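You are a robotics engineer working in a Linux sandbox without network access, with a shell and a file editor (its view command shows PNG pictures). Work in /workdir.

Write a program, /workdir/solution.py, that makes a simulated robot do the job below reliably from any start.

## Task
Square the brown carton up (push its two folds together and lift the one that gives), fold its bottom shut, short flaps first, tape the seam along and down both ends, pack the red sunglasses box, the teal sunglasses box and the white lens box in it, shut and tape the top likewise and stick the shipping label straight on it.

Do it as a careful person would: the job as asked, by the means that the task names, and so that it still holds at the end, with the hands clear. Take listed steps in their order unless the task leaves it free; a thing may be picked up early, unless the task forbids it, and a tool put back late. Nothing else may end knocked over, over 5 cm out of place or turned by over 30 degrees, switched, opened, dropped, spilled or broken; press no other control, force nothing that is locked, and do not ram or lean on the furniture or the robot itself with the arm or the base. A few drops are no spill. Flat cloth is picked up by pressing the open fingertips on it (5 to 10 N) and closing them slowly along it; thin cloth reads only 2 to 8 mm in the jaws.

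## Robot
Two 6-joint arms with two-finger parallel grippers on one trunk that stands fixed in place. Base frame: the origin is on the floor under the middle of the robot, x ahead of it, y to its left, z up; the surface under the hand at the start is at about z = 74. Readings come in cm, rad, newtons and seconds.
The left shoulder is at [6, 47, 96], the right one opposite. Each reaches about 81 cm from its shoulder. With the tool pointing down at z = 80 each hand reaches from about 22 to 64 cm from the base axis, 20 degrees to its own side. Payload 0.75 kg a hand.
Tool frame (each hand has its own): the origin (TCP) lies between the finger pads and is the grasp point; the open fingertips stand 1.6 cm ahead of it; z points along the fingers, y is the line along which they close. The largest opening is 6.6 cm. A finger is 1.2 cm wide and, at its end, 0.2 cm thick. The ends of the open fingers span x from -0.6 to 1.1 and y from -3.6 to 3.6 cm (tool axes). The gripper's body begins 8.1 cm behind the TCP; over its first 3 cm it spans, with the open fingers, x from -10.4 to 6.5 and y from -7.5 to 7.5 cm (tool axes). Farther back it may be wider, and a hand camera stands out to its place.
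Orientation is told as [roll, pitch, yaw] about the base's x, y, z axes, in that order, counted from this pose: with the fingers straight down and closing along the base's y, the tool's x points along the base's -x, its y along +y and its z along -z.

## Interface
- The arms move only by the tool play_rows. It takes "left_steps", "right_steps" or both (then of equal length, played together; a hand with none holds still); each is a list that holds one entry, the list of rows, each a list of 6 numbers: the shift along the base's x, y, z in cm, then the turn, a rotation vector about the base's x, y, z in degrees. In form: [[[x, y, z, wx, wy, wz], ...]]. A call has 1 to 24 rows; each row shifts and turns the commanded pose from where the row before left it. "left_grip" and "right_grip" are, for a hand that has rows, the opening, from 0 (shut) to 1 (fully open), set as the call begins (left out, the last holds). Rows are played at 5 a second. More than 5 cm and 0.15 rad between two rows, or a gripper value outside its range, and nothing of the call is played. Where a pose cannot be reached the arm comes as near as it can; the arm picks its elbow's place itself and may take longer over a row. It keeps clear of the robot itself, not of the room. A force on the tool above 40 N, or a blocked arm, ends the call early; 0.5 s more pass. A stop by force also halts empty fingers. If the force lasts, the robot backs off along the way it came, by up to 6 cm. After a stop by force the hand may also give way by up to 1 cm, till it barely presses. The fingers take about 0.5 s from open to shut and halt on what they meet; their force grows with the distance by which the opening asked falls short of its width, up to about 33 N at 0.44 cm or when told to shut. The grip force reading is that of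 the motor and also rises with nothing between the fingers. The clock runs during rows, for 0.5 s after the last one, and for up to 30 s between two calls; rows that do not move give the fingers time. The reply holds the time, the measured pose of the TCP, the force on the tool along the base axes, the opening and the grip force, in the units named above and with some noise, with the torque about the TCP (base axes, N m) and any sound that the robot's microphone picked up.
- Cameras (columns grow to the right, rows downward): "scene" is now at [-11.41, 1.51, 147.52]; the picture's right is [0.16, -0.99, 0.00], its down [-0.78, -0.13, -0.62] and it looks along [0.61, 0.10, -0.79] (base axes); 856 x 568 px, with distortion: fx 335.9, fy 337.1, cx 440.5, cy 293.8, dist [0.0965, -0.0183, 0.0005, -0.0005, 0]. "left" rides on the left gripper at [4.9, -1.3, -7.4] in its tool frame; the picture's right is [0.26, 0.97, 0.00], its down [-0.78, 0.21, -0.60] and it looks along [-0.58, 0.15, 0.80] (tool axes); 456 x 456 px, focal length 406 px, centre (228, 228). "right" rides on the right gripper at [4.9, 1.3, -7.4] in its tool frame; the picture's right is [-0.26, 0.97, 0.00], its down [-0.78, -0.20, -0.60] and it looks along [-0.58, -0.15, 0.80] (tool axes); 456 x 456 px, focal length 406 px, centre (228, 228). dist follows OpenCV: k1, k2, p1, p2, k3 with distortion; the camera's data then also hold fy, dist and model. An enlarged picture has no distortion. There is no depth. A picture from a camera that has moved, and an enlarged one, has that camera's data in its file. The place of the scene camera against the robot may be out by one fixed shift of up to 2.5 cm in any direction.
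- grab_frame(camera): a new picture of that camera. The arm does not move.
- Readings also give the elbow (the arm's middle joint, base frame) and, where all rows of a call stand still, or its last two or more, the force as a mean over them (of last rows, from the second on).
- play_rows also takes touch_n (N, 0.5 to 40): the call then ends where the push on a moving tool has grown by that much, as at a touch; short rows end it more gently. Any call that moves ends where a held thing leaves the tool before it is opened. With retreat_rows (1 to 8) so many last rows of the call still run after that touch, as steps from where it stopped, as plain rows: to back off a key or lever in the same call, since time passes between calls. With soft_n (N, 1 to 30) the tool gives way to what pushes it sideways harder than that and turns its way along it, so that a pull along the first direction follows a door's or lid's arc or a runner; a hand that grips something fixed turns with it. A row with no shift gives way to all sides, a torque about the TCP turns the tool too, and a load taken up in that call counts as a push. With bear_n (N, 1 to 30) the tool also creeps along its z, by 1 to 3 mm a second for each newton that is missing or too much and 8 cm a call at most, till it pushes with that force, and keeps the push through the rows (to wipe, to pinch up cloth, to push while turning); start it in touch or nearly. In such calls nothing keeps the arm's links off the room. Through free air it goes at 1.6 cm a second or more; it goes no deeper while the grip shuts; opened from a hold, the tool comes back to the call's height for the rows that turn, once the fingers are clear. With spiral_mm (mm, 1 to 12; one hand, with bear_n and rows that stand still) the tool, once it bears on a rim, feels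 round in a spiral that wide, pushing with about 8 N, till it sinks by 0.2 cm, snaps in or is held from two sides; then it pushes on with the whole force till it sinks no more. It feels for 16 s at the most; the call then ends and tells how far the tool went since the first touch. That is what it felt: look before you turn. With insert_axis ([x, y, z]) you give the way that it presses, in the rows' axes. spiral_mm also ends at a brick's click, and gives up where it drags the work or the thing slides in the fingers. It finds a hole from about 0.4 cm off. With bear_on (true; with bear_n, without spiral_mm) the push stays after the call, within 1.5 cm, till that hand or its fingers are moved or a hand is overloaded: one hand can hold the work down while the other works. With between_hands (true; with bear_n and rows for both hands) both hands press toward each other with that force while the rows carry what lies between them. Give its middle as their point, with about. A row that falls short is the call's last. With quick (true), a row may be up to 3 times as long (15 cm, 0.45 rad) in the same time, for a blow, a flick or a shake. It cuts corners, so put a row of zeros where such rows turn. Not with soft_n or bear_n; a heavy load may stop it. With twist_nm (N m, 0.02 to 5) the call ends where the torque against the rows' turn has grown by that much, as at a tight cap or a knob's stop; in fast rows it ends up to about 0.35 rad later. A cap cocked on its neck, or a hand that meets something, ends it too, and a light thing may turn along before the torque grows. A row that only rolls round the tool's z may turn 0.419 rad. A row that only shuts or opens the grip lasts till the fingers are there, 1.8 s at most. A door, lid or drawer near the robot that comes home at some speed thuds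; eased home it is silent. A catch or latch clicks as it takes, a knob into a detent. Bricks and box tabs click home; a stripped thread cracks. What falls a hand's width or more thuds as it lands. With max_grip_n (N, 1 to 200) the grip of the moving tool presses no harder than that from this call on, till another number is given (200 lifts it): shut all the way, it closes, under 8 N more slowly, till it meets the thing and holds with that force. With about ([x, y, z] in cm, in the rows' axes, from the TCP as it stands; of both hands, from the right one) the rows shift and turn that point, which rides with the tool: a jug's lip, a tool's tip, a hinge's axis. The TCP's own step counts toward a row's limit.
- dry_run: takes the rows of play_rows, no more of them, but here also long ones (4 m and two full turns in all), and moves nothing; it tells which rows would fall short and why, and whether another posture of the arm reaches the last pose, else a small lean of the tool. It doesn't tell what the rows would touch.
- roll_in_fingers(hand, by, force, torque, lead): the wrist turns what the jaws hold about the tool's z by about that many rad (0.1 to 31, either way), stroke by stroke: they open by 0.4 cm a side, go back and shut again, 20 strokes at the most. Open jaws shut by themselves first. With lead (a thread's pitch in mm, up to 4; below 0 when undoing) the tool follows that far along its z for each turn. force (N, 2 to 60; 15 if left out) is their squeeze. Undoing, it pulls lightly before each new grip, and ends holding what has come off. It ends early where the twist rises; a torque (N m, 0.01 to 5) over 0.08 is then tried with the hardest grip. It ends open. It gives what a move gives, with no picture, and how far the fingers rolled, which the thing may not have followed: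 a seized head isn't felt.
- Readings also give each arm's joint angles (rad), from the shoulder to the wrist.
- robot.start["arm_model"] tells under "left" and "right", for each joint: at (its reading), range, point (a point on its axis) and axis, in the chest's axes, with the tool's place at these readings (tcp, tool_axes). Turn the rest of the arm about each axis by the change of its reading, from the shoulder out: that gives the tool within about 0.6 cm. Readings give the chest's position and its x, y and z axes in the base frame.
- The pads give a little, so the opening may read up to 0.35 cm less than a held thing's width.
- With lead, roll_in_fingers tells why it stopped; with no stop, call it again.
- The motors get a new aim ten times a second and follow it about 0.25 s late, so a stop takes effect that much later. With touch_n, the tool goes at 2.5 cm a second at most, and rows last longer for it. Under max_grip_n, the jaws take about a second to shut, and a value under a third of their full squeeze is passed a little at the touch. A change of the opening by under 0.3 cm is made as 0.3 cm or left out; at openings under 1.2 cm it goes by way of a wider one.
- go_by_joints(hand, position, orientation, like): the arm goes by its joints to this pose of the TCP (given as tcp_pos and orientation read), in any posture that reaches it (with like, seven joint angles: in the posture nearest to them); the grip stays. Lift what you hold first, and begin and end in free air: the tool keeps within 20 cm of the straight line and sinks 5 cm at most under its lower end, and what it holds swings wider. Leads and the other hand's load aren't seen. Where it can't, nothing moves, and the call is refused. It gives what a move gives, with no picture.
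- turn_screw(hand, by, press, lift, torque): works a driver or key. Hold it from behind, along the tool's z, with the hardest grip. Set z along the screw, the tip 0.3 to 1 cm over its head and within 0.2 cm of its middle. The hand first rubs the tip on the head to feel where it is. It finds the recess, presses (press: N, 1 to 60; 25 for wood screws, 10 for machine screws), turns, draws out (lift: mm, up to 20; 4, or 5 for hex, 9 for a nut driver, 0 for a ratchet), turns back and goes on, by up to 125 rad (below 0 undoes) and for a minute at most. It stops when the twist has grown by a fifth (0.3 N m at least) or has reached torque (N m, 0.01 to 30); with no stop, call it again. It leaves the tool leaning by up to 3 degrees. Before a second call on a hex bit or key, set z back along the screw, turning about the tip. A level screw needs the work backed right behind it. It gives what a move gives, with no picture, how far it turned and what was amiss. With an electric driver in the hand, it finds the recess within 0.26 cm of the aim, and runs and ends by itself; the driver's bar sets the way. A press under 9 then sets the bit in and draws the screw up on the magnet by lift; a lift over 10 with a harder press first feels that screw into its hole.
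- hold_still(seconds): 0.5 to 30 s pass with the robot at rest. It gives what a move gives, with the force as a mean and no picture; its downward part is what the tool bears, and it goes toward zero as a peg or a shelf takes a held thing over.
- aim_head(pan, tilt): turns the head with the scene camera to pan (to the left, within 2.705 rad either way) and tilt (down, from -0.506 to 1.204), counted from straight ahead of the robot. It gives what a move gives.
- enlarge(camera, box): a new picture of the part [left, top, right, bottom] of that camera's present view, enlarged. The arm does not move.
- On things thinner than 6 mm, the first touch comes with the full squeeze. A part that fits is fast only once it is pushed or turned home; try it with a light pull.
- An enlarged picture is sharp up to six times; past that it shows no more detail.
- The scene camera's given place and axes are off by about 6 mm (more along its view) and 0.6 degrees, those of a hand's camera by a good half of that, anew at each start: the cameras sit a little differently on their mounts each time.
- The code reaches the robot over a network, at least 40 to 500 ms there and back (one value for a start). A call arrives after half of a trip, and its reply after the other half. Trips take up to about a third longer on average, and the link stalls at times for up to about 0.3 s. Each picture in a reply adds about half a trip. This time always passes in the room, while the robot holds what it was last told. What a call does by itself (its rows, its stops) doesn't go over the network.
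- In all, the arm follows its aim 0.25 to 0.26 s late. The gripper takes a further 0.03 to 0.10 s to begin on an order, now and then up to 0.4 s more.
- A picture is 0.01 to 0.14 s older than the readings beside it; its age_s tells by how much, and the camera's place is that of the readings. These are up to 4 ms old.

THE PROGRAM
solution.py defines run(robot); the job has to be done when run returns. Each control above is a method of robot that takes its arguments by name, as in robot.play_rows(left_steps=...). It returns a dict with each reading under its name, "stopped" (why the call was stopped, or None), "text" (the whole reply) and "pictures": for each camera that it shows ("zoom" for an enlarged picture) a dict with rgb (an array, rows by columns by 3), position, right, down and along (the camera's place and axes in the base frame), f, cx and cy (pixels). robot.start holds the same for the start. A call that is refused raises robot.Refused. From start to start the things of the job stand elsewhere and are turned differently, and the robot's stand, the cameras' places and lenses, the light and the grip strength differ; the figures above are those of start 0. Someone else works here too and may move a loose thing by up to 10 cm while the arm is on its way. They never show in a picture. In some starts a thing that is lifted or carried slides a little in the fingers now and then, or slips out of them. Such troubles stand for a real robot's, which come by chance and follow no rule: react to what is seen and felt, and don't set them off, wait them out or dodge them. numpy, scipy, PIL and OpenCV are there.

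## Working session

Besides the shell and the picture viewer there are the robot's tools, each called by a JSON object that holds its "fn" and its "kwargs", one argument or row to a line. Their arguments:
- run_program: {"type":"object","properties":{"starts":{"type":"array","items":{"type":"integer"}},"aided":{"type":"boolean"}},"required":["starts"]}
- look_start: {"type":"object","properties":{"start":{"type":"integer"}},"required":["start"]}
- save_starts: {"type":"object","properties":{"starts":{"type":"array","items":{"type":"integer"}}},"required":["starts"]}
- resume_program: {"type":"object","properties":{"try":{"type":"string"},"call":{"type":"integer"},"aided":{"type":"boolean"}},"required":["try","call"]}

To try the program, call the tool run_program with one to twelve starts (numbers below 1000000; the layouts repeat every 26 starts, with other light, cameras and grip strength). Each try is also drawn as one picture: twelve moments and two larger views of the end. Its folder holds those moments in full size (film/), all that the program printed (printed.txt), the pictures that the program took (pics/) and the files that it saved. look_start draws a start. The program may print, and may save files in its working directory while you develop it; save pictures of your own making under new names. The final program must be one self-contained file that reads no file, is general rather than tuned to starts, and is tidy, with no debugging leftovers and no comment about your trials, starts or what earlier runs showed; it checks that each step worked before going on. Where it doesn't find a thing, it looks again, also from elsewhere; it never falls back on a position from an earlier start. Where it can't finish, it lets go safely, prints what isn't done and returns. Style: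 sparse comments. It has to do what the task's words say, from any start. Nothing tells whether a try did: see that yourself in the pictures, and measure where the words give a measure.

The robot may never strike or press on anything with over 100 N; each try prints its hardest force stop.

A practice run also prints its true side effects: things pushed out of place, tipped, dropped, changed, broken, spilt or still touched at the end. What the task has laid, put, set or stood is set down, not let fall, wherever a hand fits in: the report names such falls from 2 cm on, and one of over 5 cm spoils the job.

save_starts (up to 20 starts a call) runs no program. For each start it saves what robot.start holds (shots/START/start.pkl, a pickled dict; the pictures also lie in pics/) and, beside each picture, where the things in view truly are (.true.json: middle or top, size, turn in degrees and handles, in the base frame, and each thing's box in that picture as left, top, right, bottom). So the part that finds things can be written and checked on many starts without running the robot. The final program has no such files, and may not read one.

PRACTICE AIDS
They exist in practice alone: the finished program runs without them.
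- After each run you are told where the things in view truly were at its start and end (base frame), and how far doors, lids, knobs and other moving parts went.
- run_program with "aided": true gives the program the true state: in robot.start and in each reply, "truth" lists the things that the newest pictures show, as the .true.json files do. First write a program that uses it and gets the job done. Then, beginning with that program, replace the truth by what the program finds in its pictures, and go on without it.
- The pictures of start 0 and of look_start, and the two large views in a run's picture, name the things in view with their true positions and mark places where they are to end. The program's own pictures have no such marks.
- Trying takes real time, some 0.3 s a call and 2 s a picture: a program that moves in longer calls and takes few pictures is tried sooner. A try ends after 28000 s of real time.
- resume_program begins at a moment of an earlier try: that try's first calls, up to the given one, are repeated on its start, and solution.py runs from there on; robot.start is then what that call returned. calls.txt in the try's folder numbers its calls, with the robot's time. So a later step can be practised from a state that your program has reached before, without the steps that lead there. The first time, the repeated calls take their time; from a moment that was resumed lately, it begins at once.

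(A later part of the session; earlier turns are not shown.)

```bash
cd /workdir && cat src/50_job.py
```

```text
# ---------------------------------------------------------------- the job

REST = {"left": (vec(27, 52, 108), DOWN), "right": (vec(27, -52, 108), DOWN)}


def slope(R, way):
    """How far the shut fingers' face toward way overhangs (above 0) or slopes back, for each cm of height."""
    edges = np.array([(x, y, -1) for x in (0.16, -0.4) for y in (-0.45, 0.45)]) @ R.T
    return (edges @ way / np.maximum(edges[:, 2], 0.05)).max()


def arc(pose_at, start, end, step=12.0):
    return [pose_at(t) for t in np.linspace(start, end, int(abs(end - start) / step) + 2)[1:]]


class Job:
    def __init__(self, robot):
        self.rig = Rig(robot)
        self.eye = Eye(self.rig)
        self.near, self.edge = 17.0, 40.0
        self.carton, self.label, self.taped = None, None, 0
        self.items, self.parked, self.packed = {}, set(), set()

    # ------------------------------------------------------------ moving about

    def around(self, *without):
        """All that the arms have to keep clear of: the stand, the leaflet, the wall with its shelf, and the things."""
        found = [*STAND] + [block((self.near + x + 20, 0, z), np.eye(3), (40, 300, h)) for x, z, h in ((45.5, TABLE, 56), (54, 120, 80), (39, 150, 34))]
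        for name, item in self.items.items():
            if name not in without:
                found += item.blocks()
        return found + ([] if "carton" in without or self.carton is None else self.carton.blocks())

    def plan(self, side, options, blocks, gap=0.0, others=None):
        best = choose(side, options, blocks, gap, others)
        if best is None or best[0] < 0:
            raise NoWay("the %s arm finds no way to work there" % side)
        note("plan", side, round(best[0], 2), best[-1] if isinstance(best[-1], tuple) else "")
        return best[1] if len(best) == 2 else best[1:]

    @property
    def place(self):
        return vec(np.clip(self.near + 15.5, 41, 44), -13.5, 0)

    def station(self, height):
        """Where the carton stands to be shut and taped."""
        return Carton(level(self.place, height), heading(SEAM - (1 + 2 * (self.place[0] - 41)) * (height == ON_FLAPS)))

    @property
    def packing_place(self):
        x = max(33, self.near + 11)
        return Carton(vec(x, 47 - np.sqrt(55.5 ** 2 - (x - 6) ** 2), ON_BOTTOM), heading(-60))

    def enter(self, side, path, gap=None):
        self.rig.travel(side, path, self.around(), gap)

    def approach(self, paths, gap):
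        """Brings the hands to the start of their paths, and makes sure that the carton is still where it was."""
        for side, path in paths.items():
            self.enter(side, path, gap)
        if self.eye.carton_moved(self.carton):
            raise Trouble("the carton has been moved")

    def expect(self, kind, angle):
        self.carton.flaps.update({flap: max(t, angle) for flap, t in self.carton.flaps.items() if flap[0] == kind})

    def rest(self, *sides):
        for side in sides or SIDES:
            self.enter(side, [REST[side]])

    def peek(self, side, target, toward=EZ, far=32):
        """The view of a hand's camera onto a point, from about this direction."""
        k = 1 if side == "left" else -1
        lens, sight = vec(4.9, -1.3 * k, -7.4), tool(vec(-0.58, 0.15 * k, 0.8), EY)
        options = []
        for (yaw, tilt), roll in product([(0, 0), *product(range(0, 360, 60), (0.2, 0.5))], range(0, 360, 45)):
            R = tool(-toward - tilt * heading(yaw), heading(roll))
            options.append((3 * tilt, [(target - far * R[:, 2] - R @ sight.T @ lens, R @ sight.T)]))
        self.enter(side, self.plan(side, options, self.around(), OPEN), OPEN)
        return self.eye.hand(side)

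    def views(self, side):
        """The scene camera's view, and then others from a hand over its half of the table."""
        yield self.eye.scene()
        for x, y in product((14, 34), (14, 36) if side == "left" else (92, 70)):
            try:
                yield self.peek(side, vec(self.near + x, self.edge - y, TABLE), far=40)
            except NoWay:
                continue

    def find(self, side, what, finder):
        for view in self.views(side):
            found = finder(view)
            if found:
                return found
        raise Trouble("%s isn't to be seen" % what)

    def find_gun(self):
        self.items["gun"] = self.find("right", "the tape gun", self.eye.gun)

    def find_label(self):
        self.label = self.find("left", "the label", self.eye.label_on_feeder)
        self.items["feeder"] = Item(self.label.at(1.4, 0, 0), self.label.yaw, FEEDER)

    def find_boxes(self):
        K, missing = self.carton, set(BOXES) - self.packed
        avoid = [self.items[name].block(1.5) for name in ("gun", "feeder")] + [block(K.middle, K.axes, (24, 17, 11))] * (not K.lies)

        def finder(view):
            found = self.eye.boxes(view, sorted(missing), avoid, K)
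            self.items.update(found)
            missing.difference_update(found)
            return not missing

        self.find("left", "a box", finder)

    # ------------------------------------------------------------ the boxes

    def reach_down(self, side, pose, height):
        """Lowers the open hand onto a thing; if it meets something on the way it goes back up."""
        rig = self.rig
        rig.move({side: shifted(pose, height * EZ)}, speed=6)
        rig.settle(side, pose[0] + height * EZ)
        rig.touch(side, (pose[0][2] + 0.5 - rig.pose(side)[0][2]) * EZ, 9)
        note("reach", rig.pose(side)[0] - pose[0])
        return rig.pose(side)[0][2] < pose[0][2] + 1.1

    def take(self, name, side, grasp):
        """Takes a box and lifts it."""
        rig, item = self.rig, self.items[name]
        self.enter(side, [item.held(grasp, lift) for lift in (7, 0)], OPEN)
        if self.reach_down(side, item.held(grasp), 5.5) and not self.eye.box_moved(name, item):
            rig.grip(side, 0, max_grip_n=10)
            rig.grip(side, 0)
            note("gap", name, rig.gap(side))
            if 3.3 < rig.gap(side) < item.size[1] + 1.4:
                rig.nudge(side, 8 * EZ, speed=10)
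                rig.load[side] = self.items.pop(name).balls(grasp)
                return
            rig.grip(side, OPEN)
        rig.nudge(side, 8 * EZ, speed=6)
        raise Trouble("the %s box isn't where it was" % name)

    def set_down(self, side, pose):
        """Lowers what the hand holds until it is borne, and lets go."""
        rig = self.rig
        rig.move({side: shifted(pose, 1.8 * EZ)}, speed=5)
        rig.touch(side, (pose[0][2] - 1.5 - rig.pose(side)[0][2]) * EZ)
        note("set down", rig.pose(side)[0] - pose[0])
        rig.grip(side, OPEN)
        rig.load[side] = np.zeros((0, 4))

    def handy(self, name, item, room=1.2):
        """Whether the left hand could take a box from there with the carton standing ready for it."""
        blocks = self.around(name, "carton") + self.packing_place.blocks()
        return any(merit("left", [item.held(grasp, 7), item.held(grasp)], blocks, OPEN, floor=room) > room
                   for grasp in (tip(-0.2 * EZ, leaning(flip, lean)) for flip in (0, 180) for lean in ((40, 30) if name == "white" else (0,))))

    def spare_places(self, name, zones, reach):
        """Free places on the table for a box, the best first."""
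        item, found = self.items[name], []
        others = [b for n, i in self.items.items() if n != name for b in i.blocks()] + self.carton.blocks()
        for x, y, yaw in product(np.arange(self.near + 2, 60, 1.5), np.arange(self.edge - 2.5, -6, -1.5), range(0, 180, 15)):
            spot = Item((x, y), yaw, item.size)
            rim, far = spot.outline(), norm(spot.centre[:2] - SHOULDER["left"][:2])
            if far < reach and rim[:, 0].min() > max(self.near, 22) and rim[:, 1].max() < self.edge and all(distance(rim, b).min() > 0 for b in zones):
                room = min(distance(rim, b).min() for b in others)
                found += [(max(0, far - 50) / 6 - min(room, 3.5) - rim[:, 1].min() / 8 + rim[:, 0].max() / 30, spot)] * int(room > 1.6)
        return sorted(found, key=lambda s: s[0])

    def park(self, name, zones):
        """Moves a box out of the zones, to where the left hand can take it from above; failing that, nearer to that hand."""
        item, blocks, rig = self.items[name], self.around(name), self.rig
        holds = []
        for side, (cost, grasp) in product(SIDES, item.grasps(skew=True)):
            m = merit(side, [item.held(grasp, 7), item.held(grasp)], blocks, OPEN, floor=0)
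            holds += [(cost - min(m, 1.2) + 0.5 * (side == "right"), side, grasp)] * int(m > 0)
        holds.sort(key=lambda h: h[0])
        best, far = None, norm(item.centre[:2] - SHOULDER["left"][:2])
        for final in (True, False) if holds else ():
            for cost, spot in self.spare_places(name, zones * final, 57 if final else min(66, far - 5))[::3]:
                if best is not None and cost + holds[0][0] > best[0] or final and not self.handy(name, spot):
                    continue
                for (more, side, grasp), half in product(holds[:10] + holds[10::6], (0, 180)):
                    goal = Item(spot.centre, spot.yaw + half, item.size)
                    total = cost + more + abs(wrap(goal.yaw - item.yaw)) / 300
                    if (best is None or total < best[0]) and merit(side, [goal.held(grasp, 7), goal.held(grasp)], blocks, OPEN, floor=0.5) > 0.5:
                        best = total, side, grasp, goal
            if best:
                break
        else:
            raise NoWay("no room for the %s box" % name)
        _, side, grasp, goal = best
        note("park", name, side, grasp[1][:, 2] @ item.axes.T @ item.axes, goal.centre, goal.yaw)
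        self.take(name, side, grasp)
        self.enter(side, [goal.held(grasp, 7), goal.held(grasp)])
        self.set_down(side, goal.held(grasp))
        rig.nudge(side, 8 * EZ)
        self.items[name] = goal
        self.parked |= {name} if final else set()
        self.rest(side)

    def pack(self, name, lane):
        """Lays a long box beside a long wall (lane 1 or -1) at the left end, or the short one (lane 0) at the right end.

        The hand only fits the middle of the carton, so the long boxes go in tilted."""
        K, rig, item = self.carton, self.rig, self.items[name]
        a = K.a * (1 if K.a[1] < 0 else -1)
        way, side = (-a, lane * np.cross(EZ, a)) if lane else (a, np.cross(EZ, a))
        tilt, half = 21 * abs(lane), item.size / 2
        floor = level(K.middle, TABLE + 2 * K.BOARD + half[2] * cos(tilt) + half[1] * sin(tilt)) + 10.9 * sin(tilt) * side
        far, low = K.LONG - half[0], 1.5 if lane else 5.5
        stations = [(2 if lane else 0, 20.5), (far - 2, low), (far + 0.5, low), (far + 0.5, 0)]
        inner = K.blocks() + [block(level(K.middle - 4 * a, TABLE), K.axes, (16, 17, 10))] * (lane == 0)
        options = []
        for (cost, grasp), flip in product(item.grasps(), (0, 180)):
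            A = turn(np.cross(side, EZ), tilt) @ turn(EZ, azimuth(a) + flip)
            inside = [(floor + d * way + z * EZ + A @ grasp[0], A @ grasp[1]) for d, z in stations]
            room = min(clearance(arm_balls("left", *pose, OPEN), inner) for pose in between([shifted(pose, -0.5 * way) for pose in inside]))
            if room > -0.8 and merit("left", [item.held(grasp, 7), item.held(grasp)], self.around(name), OPEN, floor=0.3) > 0.3:
                options.append((cost / 2 - 3 * min(room, 0.8), inside, grasp, (round(room, 1), grasp[1][:, 2].round(2), flip)))
        path, grasp, _ = self.plan("left", options, self.around(name, "carton"), OPEN)
        self.take(name, "left", grasp)
        self.enter("left", path)
        self.eye.show("over carton")
        rig.move({"left": path[1]}, speed=6)
        rig.settle("left", path[1][0])
        rig.nudge("left", 2.5 * way, speed=3)
        self.eye.show("inside")
        for dodge in (0, 1.2, -2.4):
            if dodge:
                rig.nudge("left", 2 * EZ + dodge * side)
            down = path[3][0][2] - 1.5 - rig.pose("left")[0][2]
            rig.touch("left", down * EZ + 0.8 * way)
            note("set down", (rig.pose("left")[0] - path[3][0]) @ np.c_[way, side, EZ])
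            if rig.pose("left")[0][2] < path[3][0][2] + 1.3:
                break
        rig.grip("left", OPEN)
        rig.load["left"] = np.zeros((0, 4))
        rig.move({"left": [shifted(rig.aim["left"], 6 * EZ), shifted(path[0], 1 * EZ)]}, speed=8)

    # ------------------------------------------------------------ the flat carton

    def flat_spot(self):
        """The nearest place for the flat carton from which it can be opened and taken up."""
        K = self.carton
        fixed = [b for b in self.around("carton", *BOXES)]
        spots = []
        for dx, dy, twist in product(range(0, 17, 2), range(0, 15, 2), range(-10, 31, 5)):
            goal = Item(K.middle + (dx, dy, 0), K.yaw + twist, FLAT)
            rims = [Item(K.middle + t * vec(dx, dy, 0), K.yaw + t * twist, FLAT).outline() for t in (0.5, 1)]
            room = min(distance(np.vstack(rims), b).min() for b in fixed)
            fold, flap = goal.at(-20.5, -2.5, 0), goal.at(4, -11.4, 0)
            cost = max(0, 37 - flap[0]) + max(0, norm(level(fold - SHOULDER["left"], 0)) - 68) + max(0, abs(goal.yaw + 82) - 14) / 4
            moved = np.hypot(dx, dy) + abs(twist) / 2
            if abs(twist) <= 2.5 * np.hypot(dx, dy):
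                spots.append((cost + (moved / 8 + 1.5 + 3 * max(0, 2 - room) if moved else 0), goal))
        return min(spots, key=lambda s: s[0])[1]

    def work_zones(self):
        P = self.packing_place
        return [block(level(self.place, TABLE), turn(EZ, SEAM), (31, 27, 20)), block(level(P.middle, TABLE), P.axes, (28.5, 21.5, 20))]

    def make_room(self, goal):
        K = self.carton
        zones = [goal.block(2), block(goal.at(-27, -2.5, 0), goal.axes, (14, 15, 20)), *self.work_zones()]
        if norm(level(goal.centre - K.middle, 0)) > 1:
            zones.append(Item((K.middle + goal.centre) / 2, (K.yaw + goal.yaw) / 2, FLAT).block(2))
        for name in sorted(BOXES, key=lambda n: -self.items[n].centre[1]):
            item = self.items[name]
            hinders = min(distance(item.outline(), b).min() for b in zones) < -0.7
            if hinders or name not in self.parked and not self.handy(name, item, 0.6):
                try:
                    self.park(name, zones)
                    return True
                except NoWay:
                    if hinders:
                        raise

    def shift_flat(self, goal):
        """Drags the flat carton along the table under the open fingertips."""
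        K, rig = self.carton, self.rig
        p, way, Q = level(K.middle, TABLE + 1.2), level(goal.centre - K.middle, 0), turn(EZ, goal.yaw - K.yaw)
        options = []
        for roll, lean in product(range(0, 360, 30), (0, 15, 30, -15, -30)):
            R = leaning(K.yaw + roll, lean)
< truncated lines 289-340 >
... = span()
                rig.move({"right": [shifted(pushed, 4 * EZ), lifting(25), lifting(35)]}, speed=3)
                note("lift", round(lag(), 2), round(flat, 1), round(span() - flat, 2), rig.force("right"))
                if span() < flat - 0.7:
                    break
                rig.move({"right": [lifting(25), shifted(pushed, 4 * EZ), pushed]}, speed=3)
                height += 0.12
            lift += np.clip(height - above, -0.6, 0.6)
            rig.move({"right": ready}, speed=3)
        else:
            rig.move({side: shifted(rig.aim[side], 8 * EZ) for side in SIDES})
            return
        late = shifted(left[2], rig.aim["left"][0] - left[1][0])
        rig.move({"right": lifting(48)}, speed=5)
        rig.move({"right": lifting(60), "left": late}, speed=5)
        rig.move({"right": arc(lifting, 60, 84)}, speed=5)
        rig.wait(3)
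        rig.move({"right": arc(lifting, 84, 24)}, speed=8)
        rig.move({"right": [shifted(lifting(14), 5 * a + EZ), shifted(lifting(14), 6 * a + 10 * EZ)]}, speed=8)
        self.carton = Carton.lying(K.foot, K.yaw, 20)

    def stand_up(self, goals):
        """Takes the lying carton by its upper flap and stands it on end at one of the goals. A thin tube is first raised against the left fingers."""
        K, rig = self.carton, self.rig
        a, n, out, thin = K.a, K.up, 5.6, K.corner < 65
        foot = K.foot + thin * min(0.0, (rig.tip("left") - K.foot) @ a + 12.5) * a
        high = TABLE + (30.5 if thin else 26.5)
        options = []
        for goal, dip, aside, k, along in product(goals, range(12, 70, 8), range(-15, 61, 15), (1, -1), (-5,) if thin else (0, 4, 8)):
            flat = tool(turn(EZ, aside) @ -n, k * EZ)

            def held(t, dip, rise=0.0):
                crease = Carton.lying(foot, K.yaw, t).on_flap("long", 1, 0, 0, along) + (rise - 0.2) * EZ
                return crease + out * (cos(dip) * n + sin(dip) * EZ), turn(a, -dip) @ flat

            grip, R = K.on_flap("long", 1, 0, out, along) - 0.2 * EZ, turn(a, -dip) @ flat
            stood = goal.on_flap("long", 1, 0, out, along), goal.axes @ K.axes.T @ flat
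            raising = [held(36, (dip + 16) / 2), held(50, 16), held(65, 12, 0.5), held(84, 12, 1)] if thin else [held(K.corner, dip)]
            swung = level(raising[-1][0] + 0.3 * (stood[0] - raising[-1][0]), high), turn(a, -50) @ flat
            path = [(grip + 5 * n + 7 * EZ, R), (grip + 5 * n + 0.5 * EZ, R), (grip, R), held(K.corner, dip), *raising,
                    shifted(raising[-1], 5 * EZ), swung, (level(stood[0], high), stood[1]), shifted(stood, 2.5 * EZ), stood]
            options.append((dip / 50 + abs(aside) / 120 + along / 15 + goals.index(goal) / 4, path, goal, (dip, aside, k, along, goal.middle, goal.yaw)))
        path, goal, _ = self.plan("right", options, self.around("carton"), 5.5)
        self.approach({"right": path}, 5.5)
        rig.move({"right": path[1:3]}, speed=7)
        self.eye.show("before pinch")
        rig.move({"right": path[3]}, speed=4, gaps={"right": 0}, max_grip_n=200)
        rig.grip("right", 0)
        note("pinch", rig.gap("right"))
        if thin:
            rig.move({"right": path[4:-5]}, speed=6)
            rig.wait(10)
            self.eye.show("raised")
            rig.move({"left": [shifted(rig.aim["left"], 1.5 * EZ - a), shifted(rig.aim["left"], 10 * EZ - 8 * a)], "right": path[-5]})
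            self.rest("left")
        rig.move({"right": path[-5:-2]}, speed=10, turning=25)
        self.eye.show("hanging")
        rig.move({"right": path[-2]}, speed=6)
        rig.touch("right", -4.5 * EZ)
        self.eye.show("standing")
        rig.grip("right", 3.0)
        rig.move({"right": backed(rig.aim["right"], 7)})
        self.carton = goal

    # ------------------------------------------------------------ the flaps

    def ends(self, kind, K=None):
        """Which of two opposite flaps falls to which hand."""
        K = K or self.carton
        k = max((-1, 1), key=lambda k: K.hinge(kind, k)[0][1] - 0.3 * K.hinge(kind, k)[0][0])
        return {"left": (kind, k), "right": (kind, -k)}

    def pair(self, options, blocks, gap):
        """Paths for both hands that keep clear of each other; options gives those of one hand."""
        plans = []
        for first, second in (SIDES, SIDES[::-1]):
            one = choose(first, options(first), blocks, gap)
            two = choose(second, options(second), blocks, gap, [arm_balls(first, *pose, gap) for pose in one[1]])
            plans.append((min(one[0], two[0]), {first: one[1:], second: two[1:]}))
            if plans[-1][0] > 0.8:
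                break
        room, plan = max(plans, key=lambda p: p[0])
        note("pair", round(room, 2), [plan[s][-1] for s in SIDES])
        if room < -0.3:
            raise NoWay("the arms find no way to work together there")
        return plan

    def square(self, goal):
        """Takes the open tube by its short flaps, bends its corners past square if it is still thin, and sets it down square."""
        K, rig, flaps = self.carton, self.rig, self.ends("short")
        yaw, over, error = K.yaw + wrap(goal.yaw - K.yaw, 180), K.corner < 72, np.clip(K.corner - 90, -12, 12)
        error *= not over and abs(error) > 4

        def stage(t, corner, lift):
            middle = level(K.middle + t * (goal.middle - K.middle), K.middle[2] + lift)
            return Carton(middle, heading(K.yaw + t * (yaw - K.yaw)), EZ, corner)

        high = 5 if norm(level(goal.middle - K.middle, 0)) + abs(yaw - K.yaw) / 5 > 3 or over else 1.5
        stages = [stage(0, K.corner, 0), stage(0, K.corner, high)]
        if over:
            stages += [stage(0, c, high) for c in np.linspace(K.corner, 134, 6)[1:]] + [stage(0.2, 110, high)]
        stages += [stage(t, 90 - error, high) for t in (0.5, 1)] + [stage(1, 90 - error, 0)]

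        def options(side):
            for lean, aside, q in product((0, 8, 16), range(-40, 41, 10), (1, -1)):
                path = []
                for C in stages:
                    _, u, half = C.hinge(*flaps[side])
                    R = tool(sin(lean) * u - cos(lean) * EZ + np.tan(np.radians(aside)) * unit(half), q * (cos(lean) * u + sin(lean) * EZ))
                    path.append((C.on_flap(*flaps[side], -lean, 6.9) + 0.18 * u, R))
                yield lean / 16 + abs(aside) / 60, [backed(path[0], 5.5)] + path + [backed(path[-1], 5.5)], (lean, aside, q)

        plan = self.pair(options, self.around("carton"), 4.0)
        paths = {s: plan[s][0] for s in SIDES}
        self.approach(paths, 5.0)
        rig.move({s: paths[s][1] for s in SIDES}, speed=5)
        for s in SIDES:
            rig.settle(s, paths[s][1][0])
        rig.move({s: rig.aim[s] for s in SIDES}, gaps=dict.fromkeys(SIDES, 0), max_grip_n=200)
        self.eye.show("pinched")
        if over:
            rig.move({s: paths[s][2:8] for s in SIDES}, speed=8, turning=25)
            rig.wait(10)
            self.eye.show("over")
        rig.move({s: paths[s][8 if over else 2:-2] for s in SIDES}, speed=8, turning=25)
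        self.eye.show("carried")
        rig.move({s: paths[s][-2] for s in SIDES}, speed=4)
        self.eye.show("down")
        rig.move({s: rig.aim[s] for s in SIDES}, gaps=dict.fromkeys(SIDES, 4.5))
        rig.move({s: paths[s][-1] for s in SIDES})
        self.carton = stage(1, 90, 0)

    def fold(self):
        """Folds the short flaps against each other with the outer fingers' pads, so that the carton stays put."""
        K, rig, flaps, end, gap = self.carton, self.rig, self.ends("short"), 80, 5.0
        blocks = self.around("carton") + [K.flap(*f, t) for f, t in K.flaps.items() if f[0] == "long"]

        def options(side):
            flap = flaps[side]
            _, u, half = K.hinge(*flap)
            for lean, aside, q in product((10, 20, 30), range(-50, 51, 10), (1, -1)):
                R = tool(-EZ + np.tan(np.radians(lean)) * u + np.tan(np.radians(aside)) * unit(half), q * u)

                def pose(t, gap=gap, back=0.0, R=R, q=q):
                    return tip(K.on_flap(*flap, t, 6.3) - back * u + gap / 2 * q * R[:, 1], R)

                ready = pose(K.flaps[flap], OPEN, 2.2)
                yield abs(aside) / 100 + abs(lean - 20) / 30, [shifted(ready, 5.5 * EZ), ready, pose(45), pose(end)], pose, (lean, aside, q)

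        plan = self.pair(options, blocks, gap)
        pose, start = {s: plan[s][1] for s in SIDES}, {s: K.flaps[flaps[s]] for s in SIDES}
        self.approach({s: plan[s][0] for s in SIDES}, OPEN)
        rig.move({s: plan[s][0][1] for s in SIDES}, speed=6)
        rig.move({s: shifted(pose[s](start[s], back=0.3), 0.4 * EZ) for s in SIDES}, speed=3, gaps=dict.fromkeys(SIDES, gap))
        rig.move({s: [pose[s](t) for t in np.linspace(start[s], end, 10)[1:]] for s in SIDES}, speed=3)
        rig.wait(5)
        rig.move({s: [pose[s](60), pose[s](35, back=1), shifted(pose[s](10, back=1), 4 * EZ)] for s in SIDES}, speed=6)
        self.expect("short", 35)

    def tuck(self, end):
        """Bends both short flaps far into the carton, so that they stay nearly shut."""
        K, rig, flaps = self.carton, self.rig, self.ends("short")
        blocks = self.around("carton") + [K.flap(*f, t) for f, t in K.flaps.items() if f[0] == "long"]

        def options(side):
            flap = flaps[side]
            _, u, half = K.hinge(*flap)
            for lean, aside, roll in product((10, 17, 24), range(-20, 21, 10), range(0, 360, 15)):
                R = tool(-EZ + np.tan(np.radians(lean)) * u + np.tan(np.radians(aside)) * unit(half), half) @ turn(EZ, roll)
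                for along in (-2, 0, 2):
                    path = [tip(K.on_flap(*flap, t, 5.6, along), R) for t in (K.flaps[flap], 75, 95, 115, end)]
                    yield abs(aside) / 60 + abs(lean - 17) / 30 + abs(along) / 5, [shifted(path[0], 4 * EZ - u)] + path, (lean, aside, roll, along)

        plan = self.pair(options, blocks, 0.0)
        paths = {s: plan[s][0] for s in SIDES}
        self.approach(paths, 0)
        rig.move({s: paths[s][1:] for s in SIDES}, speed=4)
        self.eye.show("tucked")
        for s in SIDES:
            rig.settle(s, paths[s][-1][0])
        rig.wait(12)
        self.eye.show("held")
        rig.move({s: paths[s][-2::-1] + [backed(paths[s][0], 4)] for s in SIDES}, speed=7)
        self.expect("short", 76)

    def pinches(self, side, m):
        """Ways to bend a long flap by a pinch near the end that falls to this hand."""
        K = self.carton
        k, u, start = self.ends("short")[side][1], K.hinge("long", m)[1], K.flaps["long", m]
        blocks = [K.flap("long", -m, K.flaps["long", -m]), block(K.middle, K.axes, (24, 17, 9))]
        for aside, along, q in product(range(20, 71, 10), (7, 9), (1, -1)):
            path = []
            for t in np.maximum((0, 14, 28, 40, 56, 72), start):
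                normal = cos(t) * u - sin(t) * EZ
                z = -cos(aside) * (sin(t) * u + cos(t) * EZ) - sin(aside) * k * K.a
                path.append((K.on_flap("long", m, t, 6.6, k * (along + sin(aside))) + 0.18 * normal, tool(z, q * normal)))
            room = min(clearance(arm_balls(side, *pose, 1.0), blocks) for pose in path)
            if room > 0:
                yield abs(aside - 45) / 50 - min(room, 1.5), [backed(path[0], 7)] + path + [backed(path[4], 6)], (aside, along, q, round(room, 1))

    def wedges(self, m):
        """Ways to put the open fingers between the short flaps, clear of the long flap that is to be bent."""
        K = self.carton
        for (lean, across), aside in product(((15, 1.8), (22, 2.5), (30, 3.6)), (-10, 0, 10)):
            R = tool(sin(lean) * m * K.b - cos(lean) * EZ + sin(aside) * K.a, K.a)
            down = tip(K.top + across * m * K.b - 3.3 * EZ, R if R[:, 0] @ K.b * m < 0 else R @ turn(EZ, 180))
            yield abs(aside) / 15 + abs(lean - 24) / 20, [shifted(down, 14 * EZ - 2 * m * K.b), shifted(down, 8 * EZ - 0.3 * m * K.b), down]

    def bend_long(self, which, wedged):
        """Bends one of the long flaps in. The first would jam on the short flaps if the other hand did not wedge them down."""
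        rig, fixed, plans = self.rig, self.around("carton"), []
        for (side, other), m in product((SIDES, SIDES[::-1]), which):
            room, wedge, away = 2.0, None, [arm_balls(other, *REST[other])]
            if wedged:
                room, wedge = choose(other, self.wedges(m), fixed, OPEN)
                away = [np.vstack([arm_balls(other, *pose, OPEN) for pose in wedge])] * 5 + away
            pinch = choose(side, self.pinches(side, m), fixed, 3.0, away)
            if pinch:
                note(side, m, round(room, 2), round(pinch[0], 2), pinch[2])
                plans.append((min(room, pinch[0]) + min(pinch[2][3], 1), side, other, m, wedge, pinch[1]))
        _, side, other, m, wedge, pinch = max(plans, key=lambda p: p[0])
        self.enter(other, wedge or [REST[other]], OPEN)
        self.approach({side: pinch}, 5.0)
        rig.move({side: pinch[1]}, speed=5)
        rig.settle(side, pinch[1][0])
        rig.grip(side, 0, max_grip_n=200)
        self.eye.show("pinched")
        if wedged:
            rig.move({other: wedge[1:]}, speed=5)
            rig.settle(other, wedge[2][0])
        rig.move({side: [shifted(pose, -0.4 * EZ) for pose in pinch[2:5]]}, speed=4, turning=15)
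        self.eye.show("started")
        if wedged:
            rig.move({other: wedge[1::-1]}, speed=8)
            self.rest(other)
        rig.move({side: [shifted(pose, -0.4 * EZ) for pose in pinch[5:7]]}, speed=4, turning=15)
        rig.wait(10)
        self.eye.show("held")
        rig.move({side: pinch[5:3:-1]}, speed=5, turning=20)
        rig.grip(side, 2.5)
        rig.move({side: backed(pinch[4], 7)})
        self.carton.flaps["long", m] = 39.0
        self.expect("short", 85)

    def press_long(self):
        """Presses both long flaps shut for a while, after which one hand can hold them."""
        K, rig, flaps = self.carton, self.rig, self.ends("long")

        def options(side):
            flap = flaps[side]
            _, u, half = K.hinge(*flap)
            for lean, aside, roll in product((20, 30, 40), range(-40, 41, 20), range(0, 360, 30)):
                R = tool(-EZ + np.tan(np.radians(lean)) * u + np.tan(np.radians(aside)) * unit(half), half) @ turn(EZ, roll)
                path = [tip(K.on_flap(*flap, t, 6.2), R) for t in (K.flaps[flap] - 10, 55, 72, 90)]
                yield abs(aside) / 80 + abs(lean - 30) / 30, [shifted(path[0], 6 * EZ - u)] + path, (lean, aside, roll)

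        plan = self.pair(options, self.around("carton"), 0.0)
        paths = {s: plan[s][0] for s in SIDES}
        self.approach(paths, 0)
        rig.move({s: paths[s][1:-1] + [shifted(paths[s][-1], -1.5 * EZ)] for s in SIDES}, speed=4)
        self.eye.show("pressed")
        rig.wait(12)
        rig.move({s: paths[s][-2::-1] for s in SIDES}, speed=7)
        self.expect("long", 53)
```

{"fn": "run_program", "kwargs": {
  "starts": [5,3],
  "aided": true
}}

```text
start 5: the program ran to its end; ended at 591 s after 261 calls; force stops 0; side effects: none; picture: runs/081_start5/film.png
truly, at the start (base frame, cm): brown carton middle [49.9, -6.0, 74.2], turned -90.0 degrees; red sunglasses box middle [38.6, 12.4, 76.1], turned -156.0 degrees; brown carton inside top [45.4, -6.0, 82.8], turned -90.0 degrees; teal sunglasses box middle [40.8, 28.2, 76.1], turned 39.0 degrees; white lens box middle [66.0, 11.1, 76.0], turned -141.0 degrees; shipping label middle [65.9, 24.0, 81.5], turned -90.0 degrees; brown carton left bottom flap middle [40.9, -2.5, 74.9], turned to 0.0 degrees (shut 90.0, open 0.0); brown carton front bottom flap middle [40.5, -6.0, 74.2], turned to 0.0 degrees (shut 90.0, open 0.0); brown carton left wall middle [49.9, -2.5, 74.9], turned to 2.0 degrees (shut 90.0, open 0.0); brown carton back bottom flap middle [40.5, -23.0, 75.2], turned to 0.0 degrees (shut 90.0, open 0.0); brown carton right bottom flap middle [40.9, -26.5, 74.5], turned to -0.0 degrees (shut 90.0, open 0.0); label feeder middle [68.5, 24.0, 77.7], turned -90.0 degrees; brown carton back wall middle [49.9, -23.0, 75.2], turned to 178.0 degrees (shut 90.0, open 0.0); brown carton left top flap middle [58.9, -2.5, 74.9], turned to 0.0 degrees (shut 90.0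, open 0.0); brown carton front top flap middle [59.3, -6.0, 74.2], turned to 0.0 degrees (shut 90.0, open 0.0); brown carton back top flap middle [59.3, -23.0, 75.2], turned to 0.0 degrees (shut 90.0, open 0.0)
truly, at the end (base frame, cm): brown carton middle [33.4, -28.6, 87.6], turned 2.0 degrees; red sunglasses box middle [39.3, 41.5, 76.1], turned 179.0 degrees; brown carton inside top [33.1, -20.0, 92.1], turned 2.0 degrees; teal sunglasses box middle [40.8, 28.2, 76.1], turned 39.0 degrees; white lens box middle [56.0, 41.1, 76.0], turned -174.0 degrees; shipping label middle [65.9, 24.0, 81.5], turned -90.0 degrees; brown carton front bottom flap middle [33.4, -28.6, 97.0], turned to 0.0 degrees (shut 90.0, open 0.0); brown carton left bottom flap middle [27.7, -23.2, 96.6], turned to 1.3 degrees (shut 90.0, open 0.0); brown carton left wall middle [27.6, -23.1, 87.6], turned to 39.2 degrees (shut 90.0, open 0.0); brown carton front top flap middle [33.4, -28.6, 78.3], turned to 0.8 degrees (shut 90.0, open 0.0); brown carton right bottom flap middle [51.9, -22.6, 96.6], turned to 0.0 degrees (shut 90.0, open 0.0); brown carton left top flap middle [27.6, -23.1, 78.7], turned to 0.2 degrees (shut 90.0, open 0.0); brown carton back bottom flap middle [46.1, -17.0, 97.0], turned to -1.1 degrees (shut 90.0, open 0.0); red tape gun middle [52.3, -47.1, 76.9], turned 10.0 degrees; brown carton right wall middle [51.9, -22.6, 87.6], turned to 39.2 degrees (shut 90.0, open 0.0); brown carton back wall middle [46.1, -17.1, 87.6], turned to 140.8 degrees (shut 90.0, open 0.0)
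truly, parts that move: brown carton left bottom flap turns from 90 (shut) to 0 (open) degrees: 0 at the start, 0 to 1.9 on the way, 1.3 at the end; brown carton front bottom flap turns from 90 (shut) to 0 (open) degrees: 0 at the start, 0 to 0 on the way, 0 at the end; brown carton left wall turns from 90 (shut) to 0 (open) degrees: 2 at the start, 2 to 80.5 on the way, 39.2 at the end; brown carton back bottom flap turns from 90 (shut) to 0 (open) degrees: 0 at the start, -9.8 to 0.3 on the way, -1.1 at the end; brown carton right bottom flap turns from 90 (shut) to 0 (open) degrees: -0 at the start, -5.7 to -0 on the way, 0 at the end; brown carton back wall turns from 90 (shut) to 0 (open) degrees: 178 at the start, 99.6 to 178 on the way, 140.8 at the end; brown carton left top flap turns from 90 (shut) to 0 (open) degrees: 0 at the start, -0.3 to 0.2 on the way, 0.2 at the end; brown carton front top flap turns from 90 (shut) to 0 (open) degrees: 0 at the start, 0 to 2.8 on the way, 0.8 at the end
shut: the arms find no way to work together there
shut: the arms find no way to work together there
shut: the arms find no way to work together there
shut: the arms find no way to work together there
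shut: the arms find no way to work together there
FAILED fold the bottom shut the arms find no way to work together there
cpu 44

start 3: the program ran to its end; ended at 1196 s after 549 calls; force stops 1, the hardest at 40 N; side effects: parcel back bottom is still touched; parcel front bottom is still touched; parcel gun is still touched; parcel gun does not stay where it was left; picture: runs/081_start3/film.png
truly, at the start (base frame, cm): brown carton middle [36.1, -19.7, 74.2], turned -96.0 degrees; red sunglasses box middle [41.6, 1.4, 76.1], turned -11.0 degrees; brown carton inside top [31.7, -19.2, 82.8], turned -96.0 degrees; teal sunglasses box middle [32.8, 22.2, 76.1], turned 84.0 degrees; white lens box middle [60.5, -5.2, 76.0], turned 81.0 degrees; shipping label middle [50.1, 18.3, 81.5], turned -101.0 degrees; brown carton left wall middle [36.5, -16.2, 74.9], turned to 2.0 degrees (shut 90.0, open 0.0); brown carton left top flap middle [45.4, -17.2, 74.9], turned to 0.0 degrees (shut 90.0, open 0.0); brown carton left bottom flap middle [27.6, -15.2, 74.9], turned to 0.0 degrees (shut 90.0, open 0.0); brown carton front top flap middle [45.4, -20.7, 74.2], turned to 0.0 degrees (shut 90.0, open 0.0); brown carton front bottom flap middle [26.8, -18.6, 74.2], turned to 0.0 degrees (shut 90.0, open 0.0); brown carton back wall middle [34.2, -36.6, 75.2], turned to 178.0 degrees (shut 90.0, open 0.0); brown carton back top flap middle [43.6, -37.6, 75.2], turned to 0.0 degrees (shut 90.0, open 0.0); brown carton back bottom flap middle [24.9, -35.5, 75.2], turned to 0.0 degrees (shut 90.0, open 0.0); label feeder middle [52.7, 17.8, 77.7], turned -101.0 degrees; carton leaflet middle [76.3, -23.7, 87.3], turned -88.0 degrees
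truly, at the end (base frame, cm): brown carton middle [31.8, -17.7, 87.6], turned -46.0 degrees; red sunglasses box middle [50.2, 31.3, 76.1], turned 2.0 degrees; brown carton inside top [38.0, -11.6, 92.1], turned -46.0 degrees; teal sunglasses box middle [30.2, 31.2, 76.1], turned 2.0 degrees; white lens box middle [30.4, 18.2, 76.0], turned 107.0 degrees; shipping label middle [49.9, 18.9, 81.5], turned -104.0 degrees; brown carton left bottom flap middle [32.6, -6.1, 92.3], turned to 90.0 degrees (shut 90.0, open 0.0); brown carton left wall middle [29.6, -3.0, 87.6], turned to 89.4 degrees (shut 90.0, open 0.0); red tape gun middle [48.8, -55.4, 84.5], turned -10.0 degrees; brown carton front bottom flap middle [34.9, -14.7, 92.7], turned to 89.9 degrees (shut 90.0, open 0.0); brown carton back bottom flap middle [41.3, -8.7, 92.7], turned to 90.3 degrees (shut 90.0, open 0.0); brown carton right bottom flap middle [43.6, -17.3, 92.3], turned to 90.0 degrees (shut 90.0, open 0.0); brown carton left top flap middle [29.5, -2.9, 78.7], turned to -1.3 degrees (shut 90.0, open 0.0); brown carton front top flap middle [31.9, -17.6, 78.3], turned to 1.7 degrees (shut 90.0, open 0.0); label feeder middle [52.4, 18.2, 77.7], turned -104.0 degrees
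truly, parts that move: brown carton left wall turns from 90 (shut) to 0 (open) degrees: 2 at the start, 2 to 131.6 on the way, 89.4 at the end; brown carton left top flap turns from 90 (shut) to 0 (open) degrees: 0 at the start, -1.4 to 0 on the way, -1.3 at the end; brown carton left bottom flap turns from 90 (shut) to 0 (open) degrees: 0 at the start, -14.7 to 126.6 on the way, 90 at the end; brown carton front top flap turns from 90 (shut) to 0 (open) degrees: 0 at the start, -4.1 to 3.9 on the way, 1.7 at the end; brown carton front bottom flap turns from 90 (shut) to 0 (open) degrees: 0 at the start, -5.6 to 90.3 on the way, 89.9 at the end; brown carton back wall turns from 90 (shut) to 0 (open) degrees: 178 at the start, 48.4 to 178 on the way, 90.6 at the end; brown carton back top flap turns from 90 (shut) to 0 (open) degrees: 0 at the start, -1.6 to 6.1 on the way, 0.5 at the end; brown carton back bottom flap turns from 90 (shut) to 0 (open) degrees: 0 at the start, -12 to 90.3 on the way, 90.3 at the end
stand: the right arm finds no way to work there
shut: stopped in row 2 (left hand): the force on the tool passed its limit at 40 N (the readings are from after the stop); the commanded pose is now the measured one
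tape: no free way for the right arm
FAILED tape the bottom a pose is out of reach
cpu 78
```

```bash
cd /workdir && for r in runs/081_start5 runs/081_start3; do echo == $r; grep -v -E "^ *(gun|sheet|box |calibrated|\[|MARK)" $r/notes.txt | cut -c1-220; done
```

```text
== runs/081_start5
   carton 233 0.88
   wide [(247, 0.92), (239, 0.88)]
   LOOK 84 lies [ 50.9  -5.7 -89.8   2.    0.    0.    0.    0. ] | truth [49.9, -6.0, 74.2] -90.0 {rb0}
   park red left [ 0.  0. -1.] [39.5 41.5 76.1] 0
   reach [ 0.23 -0.15  0.2 ]
   moved? red [ 0.07 -0.   -1.02] 38 38
   gap red 5.29
   set down [ 0.22  0.02 -0.  ]
   carton 254 0.88
   LOOK 112 lies [ 50.7  -5.7 -89.6   2.    0.    0.    0.    0. ] | truth [49.9, -6.0, 74.2] -90.0 {}
   park white left [ 0.43 -0.39 -0.81] [56.  41.5 76. ] 15
   reach [-0.08  0.08  0.25]
   moved? white [0.14 0.09 0.18] 0 0
   gap white 5.54
   set down [ 0.2  -0.09  0.71]
   carton 244 0.85
   LOOK 145 lies [ 50.9  -6.4 -89.6   2.    0.    0.    0.    0. ] | truth [49.9, -6.0, 74.2] -90.0 {}
   carton 253 0.87
   LOOK 156 lies [ 50.8  -6.4 -89.9   2.    0.    0.    0.    0. ] | truth [49.9, -6.0, 74.2] -90.0 {}
   plan left 1.9 
   moved? brown [-0.15  0.65  0.33] 212 213
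   push 0.02 1.83
   push 0.06 1.89
   push 0.34 1.85
   lift 0.81 41.1 -1.02 [ 1.4 -7.  -0.7]
   carton 184 0.64
   wide [(193, 0.66)]
   plan right 1.97 (12, 60, -1, -5, array([43. , -5. , 87.6]), -76.0)
   moved? brown [0.04 0.06 1.04] 147 145
   pinch 0.29
   carton 222 0.84
   LOOK 210 z88 [ 42.8  -6.  -75.4  42.9  -3.5   4.5   4.3  -4.4] | truth [35.5, -1.1, 87.6] -76.0 {fb0, bb-1, rb0, bw137, rw43}
   carton 210 0.81
   LOOK 213 z88 [ 43.1  -5.8 -75.8  44.6  -0.4   2.8  -1.6   0.7] | truth [35.5, -1.1, 87.6] -76.0 {rb0, rw43}
   pair 1.25 [(16, 0, -1), (0, 10, 1)]
   moved? brown [-0.02  0.    0.14] 183 184
   carton 26 0.29
   wide [(154, 0.73), (58, 0.6), (85, 0.56)]
   LOOK 233 z88 [ 40.1 -22.8   2.   42.4   4.    0.2   2.5   0.2] | truth [33.4, -28.6, 87.6] 2.0 {lb1, fb0, lw39, bb-1, rb0, bw141, lt0, ft1, rw39}
   pair -9.49 [(8, -40, 1), (0, 0, 1)]
   TROUBLE 233 the arms find no way to work together there
   carton 153 0.76
   LOOK 240 z88 [ 40.  -22.7   2.   40.5   2.8  -1.7   0.1  -0.6] | truth [33.4, -28.6, 87.6] 2.0 {lb1, fb0, lw39, bb-1, rb0, bw141, lt0, ft1, rw39}
   pair -9.72 [(8, -40, 1), (0, 0, 1)]
   TROUBLE 240 the arms find no way to work together there
   carton 149 0.73
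   LOOK 247 z88 [ 40.2 -22.8   1.2  41.1   0.8   0.3   0.4   0.9] | truth [33.4, -28.6, 87.6] 2.0 {lb1, fb0, lw39, bb-1, rb0, bw141, lt0, ft1, rw39}
   pair -9.78 [(8, -40, 1), (0, 0, 1)]
   TROUBLE 247 the arms find no way to work together there
   carton 150 0.74
   LOOK 254 z88 [ 40.1 -22.8   1.7  39.8   2.5  -0.7   0.1  -1.6] | truth [33.4, -28.6, 87.6] 2.0 {lb1, fb0, lw39, bb-1, rb0, bw141, lt0, ft1, rw39}
   pair -9.95 [(8, -40, 1), (0, 0, 1)]
   TROUBLE 254 the arms find no way to work together there
   carton 153 0.75
   LOOK 261 z88 [ 40.1 -22.8   2.2  40.9   5.1  -0.3   0.5  -0.2] | truth [33.4, -28.6, 87.6] 2.0 {lb1, fb0, lw39, bb-1, rb0, bw141, lt0, ft1, rw39}
   pair -9.75 [(8, -40, 1), (0, 0, 1)]
   TROUBLE 261 the arms find no way to work together there
== runs/081_start3
   carton 252 0.9
   wide [(277, 0.9), (271, 0.88)]
   LOOK 83 lies [ 36.6 -19.7 -96.3   2.    0.    0.    0.    0. ] | truth [36.1, -19.7, 74.2] -96.0 {bw178, bt0, bb0}
   park teal left [ 0.  0. -1.] [31.25 31.   76.1 ] 0
   reach [-0.11 -0.03 -0.3 ]
   moved? teal [ 0.09  0.01 -0.78] 30 30
   gap teal 5.3
   set down [-0.06  0.01 -0.69]
   carton 258 0.9
   LOOK 111 lies [ 36.5 -19.7 -96.3   2.    0.    0.    0.    0. ] | truth [36.1, -19.7, 74.2] -96.0 {bw178, bt0, bb0}
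   park red left [ 0.17  0.   -0.98] [50.75 31.   76.1 ] 0
   reach [-0.15 -0.    0.51]
   moved? red [-0.07  0.45  3.93] 33 36
   gap red 5.3
   set down [ 0.08 -0.14 -0.16]
   carton 263 0.92
   LOOK 139 lies [ 36.6 -19.6 -96.4   2.    0.    0.    0.    0. ] | truth [36.1, -19.7, 74.2] -96.0 {bw178, bt0, bb0}
   park white right [ 0.63 -0.13 -0.77] [26.75 20.5  76.  ] 90
   reach [-0.16  0.03  0.01]
   moved? white [-0.04 -0.01 -1.16] 16 17
   gap white 5.04
   plan right 2.0 
   moved? brown [-0.17 -0.02 -0.7 ] 166 167
   carton 241 0.92
   wide [(238, 0.9), (239, 0.91), (80, 0.36)]
   LOOK 180 lies [ 45.8 -18.  -92.5   2.    0.    0.    0.    0. ] | truth [45.4, -17.9, 74.2] -92.0 {bw178, bb0, rb0}
   plan right 2.0 
   moved? brown [-0.09  0.02 -0.58] 194 192
   carton 245 0.87
   LOOK 202 lies [ 48.3 -17.7 -91.6   2.    0.    0.    0.    0. ] | truth [47.8, -17.5, 74.2] -91.0 {bw178, bb0, rb0}
   carton 256 0.89
   LOOK 213 lies [ 48.3 -17.7 -91.5   2.    0.    0.    0.    0. ] | truth [47.8, -17.5, 74.2] -91.0 {bw178, bb0, rb0}
   plan left 1.47 
   moved? brown [-0.14 -0.01 -0.89] 215 215
   push -0.01 1.66
   push 0.35 0.26
   push 0.34 0.3
   push 0.32 0.29
   push 0.32 0.24
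   push 0.33 0.35
   carton 241 0.86
   carton 264 0.93
   LOOK 253 lies [ 48.  -15.8 -90.7   2.    0.    0.    0.    0. ] | truth [47.9, -15.6, 74.2] -90.0 {bw178, bb0, rb0}
   plan left 1.75 
   moved? brown [-0.13  0.1  -0.27] 207 209
   push 0.02 1.75
   push 0.24 1.68
   lift 0.63 41.2 -1.05 [ 1.5 -5.  -1.4]
   carton 189 0.66
   wide [(197, 0.69)]
   plan right 1.72 (20, 60, 1, -5, array([38. , -5. , 87.6]), -62.0)
   moved? brown [ 0.02 -0.57  0.16] 143 146
   pinch 0.0
   carton 52 0.36
   wide [(57, 0.34), (136, 0.72), (60, 0.42)]
   LOOK 302 lies [ 50.2 -13.9 -87.4   2.    0.    0.    0.    0. ] | truth [49.4, -13.9, 74.2] -88.0 {bw172, bb0, rb0}
   plan left 1.71 
   moved? brown [-0.17 -0.99 -0.53] 147 153
   push 0.0 1.83
   push 0.22 1.64
   lift 0.13 41.0 -2.07 [ 0.4 -0.7 -2. ]
   carton 168 0.62
   wide [(165, 0.64)]
   carton 191 0.67
   LOOK 336 lies [ 49.  -12.3 -88.9  14.3   0.    0.    0.    0. ] | truth [49.5, -12.2, 74.2] -87.0 {bw168, bb0, rb0}
   TROUBLE 336 the right arm finds no way to work there
   carton 186 0.69
   LOOK 343 lies [ 49.1 -12.3 -88.4  13.1   0.    0.    0.    0. ] | truth [49.5, -12.2, 74.2] -87.0 {bw168, bb0, rb0}
   plan left 0.75 
   moved? brown [ 0.   -0.05 -0.18] 183 181
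   push -0.01 1.8
   push 0.26 1.77
   lift 0.25 40.8 -1.81 [-0.8 -1.2 -2.5]
   carton 168 0.63
   wide [(161, 0.59)]
   plan right 1.83 (36, 60, -1, -5, array([38. , -5. , 87.6]), -62.0)
   moved? brown [-0.05 -0.21 -0.38] 145 141
   pinch 0.86
   carton 200 0.82
   LOOK 394 z88 [ 38.7  -5.3 -62.9  40.6  -0.6   4.3   1.3  -1.6] | truth [31.0, -2.0, 87.6] -62.0 {fb0, bw140, bb0, rb0, rw40}
   carton 198 0.82
   LOOK 397 z88 [ 38.8  -5.2 -62.9  40.    1.2   2.   -0.2  -3.1] | truth [31.0, -2.0, 87.6] -62.0 {rb0, rw40}
   pair 2.0 [(16, -10, -1), (0, 10, 1)]
   moved? brown [ 0.14 -0.02  0.41] 171 169
   TROUBLE 404 stopped in row 2 (left hand): the force on the tool passed its limit at 40 N (the readings are from after the stop); the commanded pose is now the measured one
   carton 201 0.82
   LOOK 412 z88 [ 38.3  -5.2 -67.5  39.7  -4.3   3.   -0.9   0.1] | truth [30.5, -1.0, 87.6] -67.0 {rb0, rw40}
   pair 2.0 [(16, -10, -1), (0, 10, 1)]
   moved? brown [-0.12 -0.02 -0.43] 181 178
   carton 197 0.74
   LOOK 431 z88 [ 39.5 -12.7 -42.2  88.4   2.9  -2.    2.   -2.4] | truth [34.1, -18.9, 87.6] -41.0 {lw88, lb-1, ft1, fb0, bw92, bt1, bb-1, rb-1, rw88, rt1}
   pair 0.41 [(30, 0, -1), (20, 10, -1)]
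   moved? brown [0.   0.03 0.34] 162 160
   carton 163 0.69
   LOOK 444 z88 [ 39.3 -12.4 -42.1  86.1  45.   50.    0.   -3.1] | truth [33.6, -18.6, 87.6] -41.0 {lw88, lb46, ft1, fb0, bw92, bt1, bb-1, rb48, rw88, rt1}
   pair 1.62 [(24, 0, 135, 0), (17, 0, 315, 0)]
   moved? brown [0.09 0.09 0.49] 102 102
   carton 179 0.75
   LOOK 459 z88 [ 38.9 -12.3 -43.6  87.8  74.3  82.4   2.7  -3.4] | truth [33.2, -18.2, 87.6] -42.0 {lw88, lb75, ft0, fb0, bw92, bt2, bb-1, rb81, rw88, rt1}
   left -1 -0.71 2.0 (70, 9, 1, 1.0)
   left 1 2.0 2.0 (70, 9, 1, 0.6)
   right -1 -7.53 -3.35 (60, 7, 1, 0.2)
   right 1 -12.04 -6.46 (50, 7, -1, 0.4)
   moved? brown [0.04 0.   0.21] 155 155
   carton 165 0.76
   LOOK 483 z88 [ 38.4 -12.4 -42.7  90.   82.1  87.2   2.1  40. ] | truth [32.9, -18.6, 87.6] -42.0 {fb0, rb87, rw89}
   left -1 2.0 2.0 (70, 9, 1, 0.8)
   right -1 2.0 -3.31 (60, 7, -1, 0.4)
   moved? brown [-0.08  0.08 -0.3 ] 113 114
   carton 135 0.67
   LOOK 505 z88 [ 37.5 -11.6 -45.2  88.8  80.2  85.   42.2  41. ] | truth [31.4, -17.7, 87.6] -46.0 {fb42, rb87, rw90}
   pair 2.0 [(30, 40, 0), (30, -20, 0)]
   moved? brown [-0.11 -0.18  0.32] 124 124
   carton 156 0.77
   LOOK 522 z88 [ 37.8 -11.4 -46.2  90.3  85.6  87.2  53.9  54.3] | truth [31.8, -17.4, 87.6] -46.0 {lw90, lb88, ft0, fb53, bw90, bb53, rb88, rt1}
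   carton 161 0.77
   LOOK 525 z88 [ 37.8 -11.4 -45.9  90.1  84.   87.7  55.7  55. ] | truth [31.8, -17.4, 87.6] -46.0 {fb53, rb88}
   tape [0 0 0 0 0 0 0 0 0 0 0 0 0 0]
   reach [-0.39  0.08 -0.27]
   hub None [ 50.92 -55.56  76.9 ] [ 50.93 -55.55  79.8 ]
   gap gun 2.18
   plan left 1.84 
   TROUBLE 546 no free way for the right arm
```

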